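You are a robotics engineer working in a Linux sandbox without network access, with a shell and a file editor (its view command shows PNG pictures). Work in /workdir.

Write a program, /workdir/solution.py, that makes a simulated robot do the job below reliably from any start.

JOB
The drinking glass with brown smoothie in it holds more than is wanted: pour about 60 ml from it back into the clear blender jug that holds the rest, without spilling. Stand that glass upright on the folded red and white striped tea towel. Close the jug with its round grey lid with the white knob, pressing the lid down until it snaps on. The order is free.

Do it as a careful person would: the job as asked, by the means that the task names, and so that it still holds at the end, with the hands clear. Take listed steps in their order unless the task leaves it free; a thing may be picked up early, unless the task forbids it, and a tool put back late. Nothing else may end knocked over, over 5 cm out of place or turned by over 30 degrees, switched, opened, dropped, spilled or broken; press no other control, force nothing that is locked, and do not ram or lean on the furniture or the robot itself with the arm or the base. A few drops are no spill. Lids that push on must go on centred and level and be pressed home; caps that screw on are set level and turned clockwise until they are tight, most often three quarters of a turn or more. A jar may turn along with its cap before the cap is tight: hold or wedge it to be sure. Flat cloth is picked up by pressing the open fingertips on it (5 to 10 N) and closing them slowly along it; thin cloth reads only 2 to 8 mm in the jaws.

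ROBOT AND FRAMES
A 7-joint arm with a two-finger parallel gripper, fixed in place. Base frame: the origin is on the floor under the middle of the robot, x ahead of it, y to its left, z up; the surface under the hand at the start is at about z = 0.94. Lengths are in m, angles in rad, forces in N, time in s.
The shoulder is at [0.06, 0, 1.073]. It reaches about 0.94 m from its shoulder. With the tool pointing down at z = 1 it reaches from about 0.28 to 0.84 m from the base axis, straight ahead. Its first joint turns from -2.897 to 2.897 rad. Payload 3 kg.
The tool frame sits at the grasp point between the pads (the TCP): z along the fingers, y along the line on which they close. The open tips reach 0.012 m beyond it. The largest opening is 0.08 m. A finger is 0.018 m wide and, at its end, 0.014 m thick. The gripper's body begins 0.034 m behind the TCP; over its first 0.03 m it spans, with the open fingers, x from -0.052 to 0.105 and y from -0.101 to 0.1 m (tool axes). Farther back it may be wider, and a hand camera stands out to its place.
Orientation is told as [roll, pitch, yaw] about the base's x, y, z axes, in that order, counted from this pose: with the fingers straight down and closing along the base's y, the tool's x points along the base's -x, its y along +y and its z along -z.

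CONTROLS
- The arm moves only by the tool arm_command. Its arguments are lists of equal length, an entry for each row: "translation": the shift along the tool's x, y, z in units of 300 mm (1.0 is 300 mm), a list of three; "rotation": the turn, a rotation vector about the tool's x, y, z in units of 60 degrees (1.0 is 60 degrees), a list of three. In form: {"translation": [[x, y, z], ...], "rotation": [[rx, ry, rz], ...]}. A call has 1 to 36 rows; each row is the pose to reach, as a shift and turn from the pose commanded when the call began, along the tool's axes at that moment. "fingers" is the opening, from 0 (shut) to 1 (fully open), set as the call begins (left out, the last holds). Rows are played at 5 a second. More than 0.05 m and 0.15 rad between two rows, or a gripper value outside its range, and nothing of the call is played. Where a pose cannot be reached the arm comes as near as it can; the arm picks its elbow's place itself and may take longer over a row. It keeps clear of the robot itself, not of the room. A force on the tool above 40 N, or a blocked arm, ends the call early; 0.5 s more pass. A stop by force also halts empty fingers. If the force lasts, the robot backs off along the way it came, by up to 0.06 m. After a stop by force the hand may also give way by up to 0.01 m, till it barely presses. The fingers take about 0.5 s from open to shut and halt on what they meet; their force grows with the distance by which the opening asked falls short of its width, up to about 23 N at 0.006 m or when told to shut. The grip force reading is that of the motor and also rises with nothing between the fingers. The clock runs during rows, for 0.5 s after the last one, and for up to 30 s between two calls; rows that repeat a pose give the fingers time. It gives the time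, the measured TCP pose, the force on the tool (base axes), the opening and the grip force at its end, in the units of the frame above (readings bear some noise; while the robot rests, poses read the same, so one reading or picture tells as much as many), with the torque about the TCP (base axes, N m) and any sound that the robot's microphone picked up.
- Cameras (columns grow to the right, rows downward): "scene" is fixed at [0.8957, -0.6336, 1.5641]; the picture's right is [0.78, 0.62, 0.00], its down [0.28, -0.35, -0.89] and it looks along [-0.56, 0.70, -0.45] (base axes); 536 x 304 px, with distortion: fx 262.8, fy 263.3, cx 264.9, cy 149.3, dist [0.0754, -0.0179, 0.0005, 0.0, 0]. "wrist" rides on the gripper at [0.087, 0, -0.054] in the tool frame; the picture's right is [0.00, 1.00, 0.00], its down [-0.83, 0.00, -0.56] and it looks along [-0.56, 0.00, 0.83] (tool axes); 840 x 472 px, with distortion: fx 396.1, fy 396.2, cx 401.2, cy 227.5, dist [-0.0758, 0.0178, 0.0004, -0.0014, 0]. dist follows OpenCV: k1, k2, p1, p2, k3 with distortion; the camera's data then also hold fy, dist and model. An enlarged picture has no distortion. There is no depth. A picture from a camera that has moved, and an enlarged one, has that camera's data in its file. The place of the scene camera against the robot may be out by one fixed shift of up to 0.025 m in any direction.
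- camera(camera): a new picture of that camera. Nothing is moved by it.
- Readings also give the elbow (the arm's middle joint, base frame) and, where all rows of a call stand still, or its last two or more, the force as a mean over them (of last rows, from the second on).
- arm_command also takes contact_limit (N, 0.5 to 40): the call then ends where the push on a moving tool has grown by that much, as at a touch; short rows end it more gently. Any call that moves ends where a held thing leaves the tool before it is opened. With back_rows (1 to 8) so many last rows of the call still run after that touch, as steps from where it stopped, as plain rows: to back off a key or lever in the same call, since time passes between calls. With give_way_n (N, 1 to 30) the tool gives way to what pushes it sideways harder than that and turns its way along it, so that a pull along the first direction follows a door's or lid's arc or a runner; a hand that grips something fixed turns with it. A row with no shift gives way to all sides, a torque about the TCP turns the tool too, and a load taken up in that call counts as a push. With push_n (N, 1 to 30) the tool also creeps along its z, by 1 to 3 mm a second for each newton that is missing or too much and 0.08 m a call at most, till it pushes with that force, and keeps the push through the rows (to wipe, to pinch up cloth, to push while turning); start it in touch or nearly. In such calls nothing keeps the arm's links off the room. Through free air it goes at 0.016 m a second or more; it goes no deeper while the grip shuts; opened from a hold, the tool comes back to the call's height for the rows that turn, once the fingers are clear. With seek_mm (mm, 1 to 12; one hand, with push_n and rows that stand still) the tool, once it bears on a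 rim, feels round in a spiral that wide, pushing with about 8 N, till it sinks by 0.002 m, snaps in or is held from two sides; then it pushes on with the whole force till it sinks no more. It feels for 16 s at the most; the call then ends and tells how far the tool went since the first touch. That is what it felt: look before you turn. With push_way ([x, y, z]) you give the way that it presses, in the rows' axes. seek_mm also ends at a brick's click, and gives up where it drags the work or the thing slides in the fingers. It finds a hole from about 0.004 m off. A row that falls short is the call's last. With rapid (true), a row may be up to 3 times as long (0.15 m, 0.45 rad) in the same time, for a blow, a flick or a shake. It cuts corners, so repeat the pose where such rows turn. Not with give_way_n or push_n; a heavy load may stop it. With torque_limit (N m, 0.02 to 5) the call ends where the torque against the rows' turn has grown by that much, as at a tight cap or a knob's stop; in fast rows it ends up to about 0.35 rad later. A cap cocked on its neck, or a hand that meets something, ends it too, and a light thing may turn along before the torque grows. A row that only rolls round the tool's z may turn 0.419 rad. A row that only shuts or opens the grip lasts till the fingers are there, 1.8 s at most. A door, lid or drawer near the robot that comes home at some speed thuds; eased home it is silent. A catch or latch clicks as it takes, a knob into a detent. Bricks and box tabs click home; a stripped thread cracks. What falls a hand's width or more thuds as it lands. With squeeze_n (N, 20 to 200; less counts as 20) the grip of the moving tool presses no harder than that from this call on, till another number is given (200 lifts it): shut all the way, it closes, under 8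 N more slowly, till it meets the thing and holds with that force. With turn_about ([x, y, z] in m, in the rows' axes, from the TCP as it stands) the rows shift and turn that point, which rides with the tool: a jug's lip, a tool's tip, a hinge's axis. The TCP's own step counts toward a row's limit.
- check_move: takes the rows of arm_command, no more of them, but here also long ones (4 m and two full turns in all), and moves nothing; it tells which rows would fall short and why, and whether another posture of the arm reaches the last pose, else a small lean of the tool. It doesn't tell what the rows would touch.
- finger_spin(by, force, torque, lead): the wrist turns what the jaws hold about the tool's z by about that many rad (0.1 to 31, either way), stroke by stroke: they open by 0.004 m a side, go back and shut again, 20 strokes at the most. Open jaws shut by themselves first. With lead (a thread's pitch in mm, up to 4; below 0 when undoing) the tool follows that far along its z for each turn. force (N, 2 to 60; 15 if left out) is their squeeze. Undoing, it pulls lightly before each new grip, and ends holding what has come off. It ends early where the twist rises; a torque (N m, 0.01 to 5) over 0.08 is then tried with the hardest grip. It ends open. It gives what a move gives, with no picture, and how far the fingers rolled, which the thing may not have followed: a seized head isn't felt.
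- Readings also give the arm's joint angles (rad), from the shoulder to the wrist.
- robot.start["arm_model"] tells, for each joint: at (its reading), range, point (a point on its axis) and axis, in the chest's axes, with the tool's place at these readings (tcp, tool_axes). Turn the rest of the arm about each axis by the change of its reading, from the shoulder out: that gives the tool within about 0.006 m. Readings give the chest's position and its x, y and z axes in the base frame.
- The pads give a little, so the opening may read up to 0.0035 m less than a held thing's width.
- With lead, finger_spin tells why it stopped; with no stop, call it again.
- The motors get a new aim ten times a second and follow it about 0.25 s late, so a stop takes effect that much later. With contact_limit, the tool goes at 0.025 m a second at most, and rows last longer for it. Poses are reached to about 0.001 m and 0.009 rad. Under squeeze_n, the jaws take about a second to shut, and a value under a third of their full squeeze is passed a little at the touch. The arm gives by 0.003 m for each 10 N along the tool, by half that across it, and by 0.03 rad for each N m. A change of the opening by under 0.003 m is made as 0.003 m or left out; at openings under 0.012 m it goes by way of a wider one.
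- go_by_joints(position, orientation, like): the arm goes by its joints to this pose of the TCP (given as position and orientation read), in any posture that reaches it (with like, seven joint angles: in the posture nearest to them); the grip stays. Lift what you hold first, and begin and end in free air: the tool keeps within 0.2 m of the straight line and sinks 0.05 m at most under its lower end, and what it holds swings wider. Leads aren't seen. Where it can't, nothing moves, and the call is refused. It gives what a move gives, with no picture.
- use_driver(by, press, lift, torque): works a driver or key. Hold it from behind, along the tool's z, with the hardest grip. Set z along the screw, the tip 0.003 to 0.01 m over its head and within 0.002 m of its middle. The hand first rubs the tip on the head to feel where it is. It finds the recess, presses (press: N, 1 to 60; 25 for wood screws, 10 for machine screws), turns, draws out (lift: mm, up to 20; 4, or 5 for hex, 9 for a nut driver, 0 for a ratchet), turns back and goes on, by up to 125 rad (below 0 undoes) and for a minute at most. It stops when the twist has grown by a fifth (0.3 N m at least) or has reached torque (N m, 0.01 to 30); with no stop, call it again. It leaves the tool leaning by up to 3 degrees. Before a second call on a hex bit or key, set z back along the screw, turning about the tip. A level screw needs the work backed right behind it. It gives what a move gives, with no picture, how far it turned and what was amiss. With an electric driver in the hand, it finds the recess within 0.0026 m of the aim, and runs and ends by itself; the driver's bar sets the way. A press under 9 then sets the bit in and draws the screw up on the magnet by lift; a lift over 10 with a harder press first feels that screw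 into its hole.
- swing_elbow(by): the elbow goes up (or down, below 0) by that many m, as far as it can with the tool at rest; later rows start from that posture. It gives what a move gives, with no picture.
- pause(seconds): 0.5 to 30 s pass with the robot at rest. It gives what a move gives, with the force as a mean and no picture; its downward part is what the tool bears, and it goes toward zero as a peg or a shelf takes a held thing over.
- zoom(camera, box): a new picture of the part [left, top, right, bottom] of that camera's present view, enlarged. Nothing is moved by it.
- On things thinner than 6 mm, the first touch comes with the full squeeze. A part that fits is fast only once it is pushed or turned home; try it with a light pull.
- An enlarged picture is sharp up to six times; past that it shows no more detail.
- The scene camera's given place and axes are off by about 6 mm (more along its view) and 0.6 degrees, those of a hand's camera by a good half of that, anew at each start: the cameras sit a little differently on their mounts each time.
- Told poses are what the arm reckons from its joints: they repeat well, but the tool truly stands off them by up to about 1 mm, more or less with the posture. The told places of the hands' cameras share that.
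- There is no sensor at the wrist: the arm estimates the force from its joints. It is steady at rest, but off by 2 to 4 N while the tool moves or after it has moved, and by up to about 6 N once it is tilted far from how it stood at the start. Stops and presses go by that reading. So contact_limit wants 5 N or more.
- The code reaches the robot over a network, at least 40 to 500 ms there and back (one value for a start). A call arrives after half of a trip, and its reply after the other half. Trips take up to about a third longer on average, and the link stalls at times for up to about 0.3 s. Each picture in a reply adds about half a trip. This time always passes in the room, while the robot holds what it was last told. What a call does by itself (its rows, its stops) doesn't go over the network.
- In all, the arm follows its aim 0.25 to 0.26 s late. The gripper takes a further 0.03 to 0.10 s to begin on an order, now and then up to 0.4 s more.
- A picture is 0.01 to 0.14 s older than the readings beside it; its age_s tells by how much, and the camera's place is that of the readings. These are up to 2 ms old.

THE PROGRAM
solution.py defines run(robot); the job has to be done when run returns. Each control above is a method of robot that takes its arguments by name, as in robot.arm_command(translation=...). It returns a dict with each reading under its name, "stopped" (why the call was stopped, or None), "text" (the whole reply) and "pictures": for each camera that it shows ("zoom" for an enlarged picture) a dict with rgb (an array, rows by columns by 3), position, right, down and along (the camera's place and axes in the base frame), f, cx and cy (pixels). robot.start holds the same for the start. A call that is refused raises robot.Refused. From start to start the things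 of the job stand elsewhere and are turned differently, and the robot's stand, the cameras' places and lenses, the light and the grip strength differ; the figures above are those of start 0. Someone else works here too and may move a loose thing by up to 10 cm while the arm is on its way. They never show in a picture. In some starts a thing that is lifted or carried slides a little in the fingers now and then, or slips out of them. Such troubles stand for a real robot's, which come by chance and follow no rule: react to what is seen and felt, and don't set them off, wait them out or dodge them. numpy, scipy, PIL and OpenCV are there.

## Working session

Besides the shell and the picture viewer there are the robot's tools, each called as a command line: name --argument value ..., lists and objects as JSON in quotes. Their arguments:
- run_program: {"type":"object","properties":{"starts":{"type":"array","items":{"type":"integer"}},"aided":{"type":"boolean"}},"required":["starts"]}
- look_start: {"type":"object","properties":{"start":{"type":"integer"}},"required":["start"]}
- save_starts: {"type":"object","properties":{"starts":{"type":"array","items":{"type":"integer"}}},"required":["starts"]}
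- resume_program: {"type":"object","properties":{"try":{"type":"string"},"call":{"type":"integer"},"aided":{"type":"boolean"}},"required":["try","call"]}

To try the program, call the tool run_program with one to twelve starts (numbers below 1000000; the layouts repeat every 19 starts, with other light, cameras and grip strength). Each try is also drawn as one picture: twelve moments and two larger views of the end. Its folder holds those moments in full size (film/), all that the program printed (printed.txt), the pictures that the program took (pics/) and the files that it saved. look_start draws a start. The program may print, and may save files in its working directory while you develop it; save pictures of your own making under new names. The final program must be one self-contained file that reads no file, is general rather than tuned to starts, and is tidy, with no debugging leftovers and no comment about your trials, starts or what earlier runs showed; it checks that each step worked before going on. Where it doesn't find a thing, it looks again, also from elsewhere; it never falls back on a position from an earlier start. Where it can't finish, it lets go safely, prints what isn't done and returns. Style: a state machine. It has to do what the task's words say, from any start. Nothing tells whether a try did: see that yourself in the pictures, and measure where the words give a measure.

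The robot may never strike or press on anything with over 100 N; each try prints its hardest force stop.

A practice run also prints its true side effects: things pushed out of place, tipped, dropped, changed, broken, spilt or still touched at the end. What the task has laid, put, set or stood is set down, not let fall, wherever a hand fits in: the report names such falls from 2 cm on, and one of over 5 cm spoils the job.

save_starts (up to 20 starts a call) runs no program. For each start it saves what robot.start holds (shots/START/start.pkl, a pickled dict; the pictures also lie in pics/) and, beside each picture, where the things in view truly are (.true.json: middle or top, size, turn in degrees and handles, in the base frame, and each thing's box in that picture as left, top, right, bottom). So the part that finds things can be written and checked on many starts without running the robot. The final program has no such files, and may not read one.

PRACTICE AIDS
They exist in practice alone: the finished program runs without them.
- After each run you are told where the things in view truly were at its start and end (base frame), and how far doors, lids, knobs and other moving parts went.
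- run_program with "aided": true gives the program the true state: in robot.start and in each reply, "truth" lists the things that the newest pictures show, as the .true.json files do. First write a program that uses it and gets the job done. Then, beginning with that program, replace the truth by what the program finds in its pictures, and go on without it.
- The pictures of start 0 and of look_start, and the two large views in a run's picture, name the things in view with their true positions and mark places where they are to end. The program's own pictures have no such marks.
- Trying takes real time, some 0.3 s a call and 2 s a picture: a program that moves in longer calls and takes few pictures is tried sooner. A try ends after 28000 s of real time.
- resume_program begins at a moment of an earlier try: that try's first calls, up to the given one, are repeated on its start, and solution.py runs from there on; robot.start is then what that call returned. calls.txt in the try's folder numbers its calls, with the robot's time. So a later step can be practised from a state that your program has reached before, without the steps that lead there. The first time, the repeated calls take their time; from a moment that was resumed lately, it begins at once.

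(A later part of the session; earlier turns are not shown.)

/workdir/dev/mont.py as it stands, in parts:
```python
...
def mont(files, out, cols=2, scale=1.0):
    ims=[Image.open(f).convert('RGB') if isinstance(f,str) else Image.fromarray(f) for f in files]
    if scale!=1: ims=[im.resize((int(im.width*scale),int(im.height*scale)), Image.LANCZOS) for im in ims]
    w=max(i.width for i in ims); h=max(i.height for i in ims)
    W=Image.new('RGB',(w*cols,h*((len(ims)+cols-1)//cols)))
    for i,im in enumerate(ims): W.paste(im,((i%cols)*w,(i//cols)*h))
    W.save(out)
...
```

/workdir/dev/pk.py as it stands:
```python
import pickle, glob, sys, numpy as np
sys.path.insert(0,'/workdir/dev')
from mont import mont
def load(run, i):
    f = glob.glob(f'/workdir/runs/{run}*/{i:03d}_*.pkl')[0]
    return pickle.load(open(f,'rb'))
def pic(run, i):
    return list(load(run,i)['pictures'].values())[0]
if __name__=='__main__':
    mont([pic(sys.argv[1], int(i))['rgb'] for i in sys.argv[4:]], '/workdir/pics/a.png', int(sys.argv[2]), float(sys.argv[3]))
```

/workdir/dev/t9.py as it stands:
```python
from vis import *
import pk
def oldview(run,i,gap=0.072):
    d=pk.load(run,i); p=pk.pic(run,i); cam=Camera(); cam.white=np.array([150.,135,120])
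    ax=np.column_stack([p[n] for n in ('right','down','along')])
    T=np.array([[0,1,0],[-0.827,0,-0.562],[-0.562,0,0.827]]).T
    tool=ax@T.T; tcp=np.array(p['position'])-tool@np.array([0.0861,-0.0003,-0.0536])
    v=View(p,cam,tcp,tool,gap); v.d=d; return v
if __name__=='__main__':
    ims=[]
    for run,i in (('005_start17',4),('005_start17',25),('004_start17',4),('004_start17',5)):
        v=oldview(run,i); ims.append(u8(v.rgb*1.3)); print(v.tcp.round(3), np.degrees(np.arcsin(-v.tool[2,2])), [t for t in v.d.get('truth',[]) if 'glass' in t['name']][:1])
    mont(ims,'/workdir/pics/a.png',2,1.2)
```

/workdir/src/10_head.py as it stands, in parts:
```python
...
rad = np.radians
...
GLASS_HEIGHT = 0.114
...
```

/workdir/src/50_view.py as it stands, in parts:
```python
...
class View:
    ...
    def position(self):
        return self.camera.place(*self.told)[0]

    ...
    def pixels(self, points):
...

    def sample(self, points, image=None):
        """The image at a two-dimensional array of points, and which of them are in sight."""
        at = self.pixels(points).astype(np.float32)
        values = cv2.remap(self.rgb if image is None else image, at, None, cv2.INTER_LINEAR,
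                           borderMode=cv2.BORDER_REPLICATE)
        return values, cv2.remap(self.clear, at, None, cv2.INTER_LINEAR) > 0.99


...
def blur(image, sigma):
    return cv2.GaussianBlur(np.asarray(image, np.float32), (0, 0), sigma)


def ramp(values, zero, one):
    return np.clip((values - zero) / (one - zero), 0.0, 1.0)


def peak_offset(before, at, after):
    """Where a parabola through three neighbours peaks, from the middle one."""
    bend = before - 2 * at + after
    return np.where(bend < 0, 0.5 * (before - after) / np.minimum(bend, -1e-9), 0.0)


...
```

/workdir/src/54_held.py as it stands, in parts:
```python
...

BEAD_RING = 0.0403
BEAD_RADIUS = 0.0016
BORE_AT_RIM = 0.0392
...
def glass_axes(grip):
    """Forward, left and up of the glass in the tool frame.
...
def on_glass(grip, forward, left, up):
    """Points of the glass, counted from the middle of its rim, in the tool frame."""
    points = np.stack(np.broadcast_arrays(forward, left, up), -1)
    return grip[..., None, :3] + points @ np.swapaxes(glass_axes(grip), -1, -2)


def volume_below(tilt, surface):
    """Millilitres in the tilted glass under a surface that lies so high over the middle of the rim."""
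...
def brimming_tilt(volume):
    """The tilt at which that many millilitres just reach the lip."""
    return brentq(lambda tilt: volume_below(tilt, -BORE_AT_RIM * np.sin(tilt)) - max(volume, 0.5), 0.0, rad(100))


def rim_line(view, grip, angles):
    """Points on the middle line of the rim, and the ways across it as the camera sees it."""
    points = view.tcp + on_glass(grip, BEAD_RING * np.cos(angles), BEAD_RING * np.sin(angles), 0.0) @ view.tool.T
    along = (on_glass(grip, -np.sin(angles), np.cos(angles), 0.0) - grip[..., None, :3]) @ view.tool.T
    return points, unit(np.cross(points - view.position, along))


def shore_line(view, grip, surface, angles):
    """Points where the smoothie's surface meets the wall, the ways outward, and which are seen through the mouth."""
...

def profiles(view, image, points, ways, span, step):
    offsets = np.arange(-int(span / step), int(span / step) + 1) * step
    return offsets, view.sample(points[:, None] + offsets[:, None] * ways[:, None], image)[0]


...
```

View /workdir/pics/a.png

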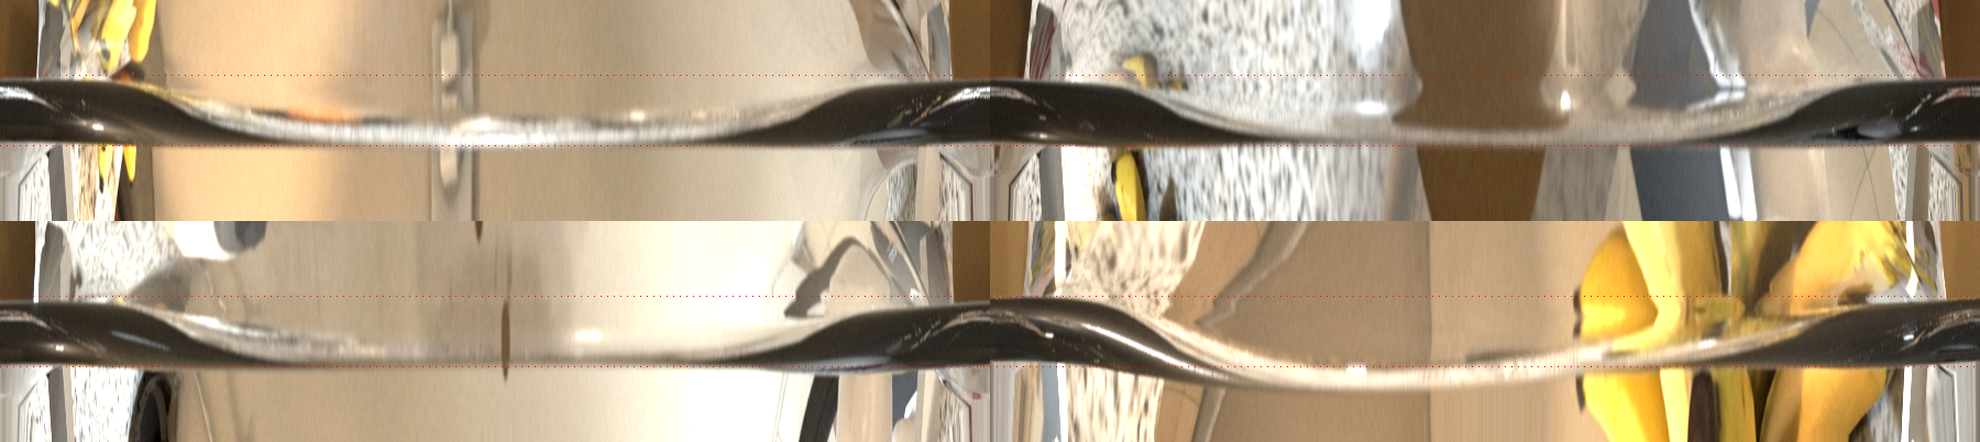

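```bash
cd /workdir && python3 - <<'EOF'
s=open('src/54_held.py').read()
s=s.replace("BEAD_RING = 0.0403\nBEAD_RADIUS = 0.0016","BEAD_RING = 0.0405\nBEAD_RADIUS = 0.0013")
a=s.index('def profiles(')
s=s[:a]+'''def slopes(view, image, points, ways, span, step):
    """Offsets along the ways from the points, and how the image changes there."""
    offsets = np.arange(-round(span / step), round(span / step) + 1) * step
    strip, seen = view.sample(points[:, None] + offsets[:, None] * ways[:, None], image, hidden=False)
    return offsets, 4 * ndimage.gaussian_filter1d(strip, 1.5, axis=1, order=1), seen


def strongest(offsets, response):
    rows, best = np.arange(len(response)), response[:, 1:-1].argmax(1) + 1
    fine = np.clip(peak_offset(*(response[rows, best + k] for k in (-1, 0, 1))), -1, 1)
    return offsets[best] + fine * (offsets[1] - offsets[0]), response[rows, best]


def fit_rim(view, grey, grip):
    """The grip that lays the rim's bead on its dark band, and the share of the band that fits."""
    angles = np.linspace(-np.pi, np.pi, 140, endpoint=False)
    near = ramp(np.cos(angles), 0.3, -0.1)
    for span in (0.003, 0.002, 0.001, 0.0005, 0.0005):
        points, ways = rim_line(view, grip, angles)
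        offsets, slope, seen = slopes(view, grey, points, ways, span + 1.5 * BEAD_RADIUS, BEAD_RADIUS / 16)
        rise = np.arcsinh(slope / 0.1) * seen
        inner = ramp(np.cos(angles), -0.5, -0.8)[:, None]
        found, strength = strongest(offsets[24:-24], rise[:, 40:-8] - 0.3 * inner * rise[:, 8:-40])
        weight = ramp(strength, 0.2, 1.2) * np.maximum(near, 0.6 * (span <= 0.001))
        marks = points + found[:, None] * ways

        def misses(grip):
            return ((rim_line(view, grip, angles)[0] - marks) * ways).sum(1)

        grip = least_squares(lambda grip: misses(grip) * weight / (span / 5), grip, loss="cauchy",
                             x_scale=[0.001] * 3 + [0.02] * 2).x
    return grip, float(np.average((np.abs(misses(grip)) < 0.0002) * weight, weights=near))


def see_grip(view, expected):
    """How the glass sits in the hand, or None where its rim is not seen near the grip expected."""
    grey = blur(view.grey, 0.7)
    shifts = np.array(list(itertools.product(np.arange(-8, 9), (-1, 0, 1), np.arange(-5, 6)))) * 0.002
    middles = on_glass(expected, *shifts.T)
    grips = np.vstack([np.column_stack([middles, np.tile(expected[3:] + [pitch, 0], (len(middles), 1))])
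                       for pitch in rad(np.arange(-15, 16, 3))])
    points, ways = rim_line(view, grips, rad(np.linspace(80, 280, 24)))
    inside, band, outside = (view.sample(points + side * 2 * BEAD_RADIUS * ways, grey)[0] for side in (-1, 0, 1))
    contrast = np.tanh(np.minimum(inside, outside) - band).mean(1)
    fits = [fit_rim(view, grey, grip) for grip in (expected, *grips[np.argsort(-contrast)[:2]])]
    grip, share = max(fits, key=lambda fit: fit[1])
    return grip, share


def see_volume(view, grip):
    """Millilitres in the held glass, from where the smoothie meets its wall, or None."""
    angles = np.linspace(-np.pi, np.pi, 180, endpoint=False)
    tones = np.dstack([blur(view.grey, 0.7), view.warmth, blur(view.brown, 3.0)])

    def shore(grip, surface, span):
        points, ways, seen = shore_line(view, grip, surface, angles)
        offsets, slope, _ = slopes(view, tones, points, ways, span, 0.0002)
        brown = view.sample((points - 0.003 * ways)[:, None], tones[..., 2], hidden=False)[0]
        found, strength = strongest(offsets, np.hypot(slope[..., 0], slope[..., 1]))
        return points + found[:, None] * ways, ways, ramp(strength, 0.05, 0.3) * brown[:, 0] * seen, seen

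    def fitting(surface):
        _, _, weight, seen = shore(grip, surface, 0.0008)
        return weight.sum() / max(seen.sum(), 30)

    values = np.r_[max(np.arange(-0.104, -0.01, 0.001), key=fitting), 0.0, 0.0]
    for span in (0.002, 0.001, 0.0008):
        marks, ways, weight, seen = shore(grip + np.r_[0, 0, 0, values[1:]], values[0], span)

        def misses(values):
            return ((shore_line(view, grip + np.r_[0, 0, 0, values[1:]], values[0], angles)[0] - marks) * ways).sum(1)

        values = least_squares(lambda values: np.r_[misses(values) * weight / 0.0002, values[1:] / 0.003],
                               values, loss="soft_l1", x_scale=[0.001, 0.01, 0.01]).x
    share = (weight * (np.abs(misses(values)) < 0.0003)).sum() / max(seen.sum(), 30)
    tilt = np.arccos((view.tool @ glass_axes(grip + np.r_[0, 0, 0, values[1:]]))[2, 2])
    return volume_below(tilt, values[0]), share, values, tilt, misses(values), weight
'''
open('src/54_held.py','w').write(s)
s=open('src/50_view.py').read()
s=s.replace('''    def sample(self, points, image=None):
        """The image at a two-dimensional array of points, and which of them are in sight."""''','''    def sample(self, points, image=None, hidden=True):
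        """The image at a two-dimensional array of points, and which of them are in the picture and not hidden."""''')
s=s.replace('''        return values, cv2.remap(self.clear, at, None, cv2.INTER_LINEAR) > 0.99''','''        clear = self.clear if hidden else np.ones_like(self.clear)
        return values, cv2.remap(clear, at, None, cv2.INTER_LINEAR) > 0.99''')
open('src/50_view.py','w').write(s)
EOF
cat > dev/t10.py <<'EOF'
from t9 import *
def nominal(a=rad(12),ahead=0.010,h=0.047):
    return np.r_[ahead*np.array([np.sin(a),0,np.cos(a)])+(GLASS_HEIGHT-BEAD_RADIUS-h)*np.array([np.cos(a),0,-np.sin(a)]),a,0]
if __name__=='__main__':
  np.set_printoptions(suppress=True, linewidth=200)
  for run,i in [('004_start17',i) for i in (4,5,7,8)]+[('005_start17',i) for i in (0,1,2,3,4,5,6,7,9,12,15,18,21,23,24,25)]:
    v=oldview(run,i); t=time.time(); g,sh=see_grip(v,nominal()); V,s2,vals,tilt,ms,w=see_volume(v,g)
    print(run[:3],i,(g[:3]*1000).round(2), np.degrees(g[3:]).round(2), '%.2f'%sh, '| V %.1f sh %.2f surf %.2f'%(V,s2,vals[0]*1000), np.degrees(vals[1:]).round(2), 'tilt %.1f brim %.1f'%(np.degrees(tilt), np.degrees(brimming_tilt(V))), np.array([np.median(m[k>0.3])*1000 if (k>0.3).any() else 9 for m,k in zip(ms.reshape(9,-1),w.reshape(9,-1))]).round(2), '%.1fs'%(time.time()-t))
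EOF
cd dev; python3 t10.py
```

```text
004 4 [69.29 -0.11 -1.63] [10.92 -0.03] 0.82 | V 102.0 sh 0.93 surf -72.68 [ 1.76 -0.  ] tilt 1.0 brim 64.4 [ 9.   -0.03 -0.05  0.02 -0.03  0.01 -0.01  0.29  9.  ] 0.4s
004 5 [69.19 -0.3  -1.57] [10.77  0.15] 0.80 | V 101.9 sh 0.91 surf -72.72 [ 2.   -0.18] tilt 0.9 brim 64.4 [ 9.   -0.03 -0.04  0.01 -0.01 -0.01 -0.03  0.37  9.  ] 0.4s
004 7 [69.51 -0.37 -1.55] [12.14  0.24] 0.80 | V 101.8 sh 0.97 surf -72.75 [ 0.37 -0.25] tilt 1.0 brim 64.4 [ 9.    9.   -0.   -0.01 -0.01  0.02  0.02 -0.36  9.  ] 0.5s
004 8 [70.59 -0.3   0.  ] [11.7   0.19] 0.84 | V 101.6 sh 0.92 surf -72.82 [ 0.29 -0.15] tilt 0.9 brim 64.5 [ 9.    9.    0.04 -0.01 -0.04  0.02  0.01  9.    9.  ] 0.5s
005 0 [66.53 -0.14 -0.44] [10.21  0.11] 0.81 | V 102.0 sh 0.93 surf -72.71 [1.86 0.05] tilt 0.8 brim 64.4 [ 9.   -0.04 -0.04  0.02 -0.05 -0.01 -0.01  0.16  9.  ] 0.6s
005 1 [66.75 -0.18 -0.39] [11.48  0.49] 0.78 | V 101.5 sh 1.00 surf -72.83 [ 0.47 -0.35] tilt 0.9 brim 64.5 [ 9.    9.   -0.03  0.01 -0.01 -0.02  0.02  0.2   9.  ] 0.5s
005 2 [66.77 -0.16 -0.41] [11.43  0.45] 0.77 | V 101.5 sh 1.00 surf -72.85 [ 0.52 -0.31] tilt 0.9 brim 64.5 [ 9.    9.   -0.02  0.01 -0.02 -0.   -0.    0.27  9.  ] 0.5s
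005 3 [66.79 -0.16 -0.42] [11.48  0.53] 0.80 | V 100.7 sh 0.93 surf -73.09 [ 0.62 -0.27] tilt 0.9 brim 64.6 [ 9.    9.   -0.06  0.    0.03  0.01  0.06  0.05  9.  ] 0.4s
005 4 [67.8  -0.22  0.77] [11.49  0.07] 0.96 | V 100.8 sh 1.00 surf -73.06 [-0.03  0.15] tilt 1.1 brim 64.6 [ 9.    9.   -0.   -0.    0.02  0.   -0.02  9.    9.  ] 0.4s
005 5 [67.71 -0.26  0.84] [11.66  0.02] 0.86 | V 100.4 sh 0.91 surf -73.18 [-0.    0.15] tilt 1.1 brim 64.6 [ 9.    9.   -0.01  0.02 -0.03 -0.01  0.02  9.    9.  ] 0.4s
005 6 [67.73 -0.21  0.76] [11.3   0.05] 0.93 | V 101.3 sh 0.94 surf -63.68 [0.83 0.1 ] tilt 29.8 brim 64.5 [ 9.    9.    0.02  0.08 -0.07 -0.    0.05  9.    9.  ] 0.4s
005 7 [67.78 -0.22  0.77] [11.62  0.06] 0.94 | V 92.8 sh 0.37 surf -47.76 [-0.03 -0.12] tilt 52.4 brim 65.7 [ 9.    9.   -0.32  0.07  0.44 -0.02 -0.49  9.    9.  ] 0.4s
005 9 [67.6  -0.28  0.74] [10.65 -0.02] 0.84 | V 93.6 sh 0.51 surf -43.34 [ 2.21 -0.27] tilt 57.0 brim 65.6 [ 9.    9.   -0.22  0.19  0.38 -0.11 -0.66  9.    9.  ] 0.5s
005 12 [67.56 -0.27  0.72] [10.52  0.  ] 0.80 | V 94.2 sh 0.51 surf -40.64 [ 2.53 -0.45] tilt 59.8 brim 65.5 [ 9.    9.   -0.17  0.07  0.37 -0.11 -0.51  9.    9.  ] 0.4s
005 15 [67.8  -0.21  0.75] [11.63  0.12] 0.85 | V 96.0 sh 0.42 surf -37.47 [ 1.06 -0.04] tilt 63.1 brim 65.2 [ 9.    9.   -0.28  0.06  9.    0.14 -0.35  9.    9.  ] 0.4s
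005 18 [67.78 -0.23  0.74] [11.57  0.08] 0.83 | V 98.7 sh 0.61 surf -35.64 [2.61 0.07] tilt 64.7 brim 64.9 [ 9.    9.   -0.23  0.19  0.47 -0.09 -0.15  9.    9.  ] 0.4s
005 21 [67.79 -0.22  0.72] [11.69  0.09] 0.87 | V 91.0 sh 0.69 surf -34.85 [3.2  0.11] tilt 67.1 brim 65.9 [ 9.    9.   -0.17 -0.03  9.    0.13 -0.15  9.    9.  ] 0.4s
005 23 [67.78 -0.23  0.72] [11.65  0.08] 0.87 | V 75.1 sh 0.54 surf -36.87 [2.56 0.02] tilt 67.8 brim 68.3 [ 9.    9.   -0.32  0.07 -0.15  0.06 -0.26  9.    9.  ] 0.4s
005 24 [67.72 -0.28  0.76] [11.67  0.02] 0.87 | V 79.4 sh 0.96 surf -79.59 [0.18 0.11] tilt 0.9 brim 67.6 [ 9.    9.   -0.01  0.05 -0.02 -0.03  0.05  9.    9.  ] 0.4s
005 25 [67.72 -0.27  0.76] [11.68  0.03] 0.86 | V 79.4 sh 0.97 surf -79.59 [0.08 0.08] tilt 0.9 brim 67.6 [ 9.    9.   -0.03  0.04 -0.02 -0.02  0.04  9.    9.  ] 0.4s
```

```bash
cd /workdir/dev; cat > t11.py <<'EOF'
from t10 import *
np.set_printoptions(suppress=True, linewidth=200)
g=np.array([0.06778,-0.00022,0.00075,rad(11.62),rad(0.07)])
data=[]; ims=[]
for i in (5,6,7,9,12,15,18,24):
    v=oldview('005_start17',i); V,s2,vals,tilt,ms,w=see_volume(v,g)
    g2=g+np.r_[0,0,0,vals[1:]]
    ang=np.linspace(-np.pi,np.pi,360,endpoint=False); tones=np.dstack([blur(v.grey,0.7),v.warmth])
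    p,ways,seen=shore_line(v,g2,vals[0],ang); o,sl,_=slopes(v,tones,p,ways,0.002,0.0002); f,st=strongest(o,np.hypot(sl[...,0],sl[...,1]))
    ok=seen&(st>0.15); m=(p+f[:,None]*ways)[ok]; data.append((v,m,vals[0]))
    im=u8(v.rgb*1.4).copy()
    for u in v.pixels(m): cv2.circle(im,tuple(np.rint(u).astype(int)),1,(0,255,0),-1)
    if i in (7,18): ims.append(im[:420,200:600])
K=np.array([0,.015,.03,.045,.06,.075,.09])
def geo(v,m,s,gg):
    mid,ax=v.tcp+v.tool@gg[:3], v.tool@glass_axes(gg); d=m-v.position; q=v.position+d*((mid[2]+s-v.position[2])/d[:,2])[:,None]
    l=(q-mid)@ax; return np.hypot(l[:,0],l[:,1]), -l[:,2]
def res(x):
    gg=g+np.r_[0,0,0,x[-2:]]
    out=[]
    for k,(v,m,_) in enumerate(data):
        r,d=geo(v,m,x[7+k],gg); out.append((r-np.interp(d,K,x[:7]))/0.0001)
    return np.concatenate(out+[x[-2:]/0.001, np.diff(x[:7],2)/0.001])
x0=np.r_[BORE_AT_RIM-BORE_TAPER*K,[d[2] for d in data],0,0]
f=least_squares(res,x0,loss='cauchy',x_scale=0.001); print((f.x[:7]*1000).round(2),(x0[:7]*1000).round(2),(f.x[7:-2]*1000).round(2),np.degrees(f.x[-2:]),np.median(np.abs(f.fun)))
im=np.full((420,1000,3),255,np.uint8)
for k,(v,m,_) in enumerate(data):
    gg=g+np.r_[0,0,0,f.x[-2:]]; r,d=geo(v,m,f.x[7+k],gg)
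    c=cv2.applyColorMap(np.uint8([[k*35]]),cv2.COLORMAP_JET)[0,0].tolist()
    for a,b in zip(d,r-(BORE_AT_RIM-BORE_TAPER*d)): cv2.circle(im,(int(a*1e4),int(210-b*1e5)),2,c,-1)
    tilt=np.arccos((v.tool@glass_axes(gg))[2,2]); depth=(np.arange(400)+.5)/400*GLASS_DEPTH; bore=np.interp(depth,np.r_[K,.11],np.r_[f.x[:7],f.x[6]-.0018]); ch=np.clip((f.x[7+k]+depth*np.cos(tilt))/(bore*max(np.sin(tilt),.002)),-1,1)
    A=bore**2*(np.pi/2+np.arcsin(ch)+ch*np.sqrt(1-ch**2)); print('tilt %.1f V %.1f'%(np.degrees(tilt),1e6*A.mean()*GLASS_DEPTH), 'floor share %.2f'%(A[-1]/np.pi/bore[-1]**2))
im[210]=0; im[110]=200; im[310]=200
mont([np.hstack(ims+[im])],'/workdir/pics/a.png',1)
EOF
python3 t11.py
```

```text
[42.   40.52 39.18 37.63 36.57 34.57 33.75] [39.2  37.85 36.49 35.14 33.78 32.43 31.07] [-78.96 -69.44 -52.68 -47.25 -44.28 -41.38 -38.83 -86.17] [2.1968194  0.10175121] 1.0291635618019102
tilt 1.9 V 95.6 floor share 1.00
tilt 28.1 V 98.0 floor share 1.00
tilt 50.1 V 94.1 floor share 0.87
tilt 56.0 V 94.1 floor share 0.78
tilt 59.1 V 95.3 floor share 0.73
tilt 61.9 V 97.3 floor share 0.69
tilt 65.1 V 96.3 floor share 0.63
tilt 2.0 V 69.1 floor share 1.00
```

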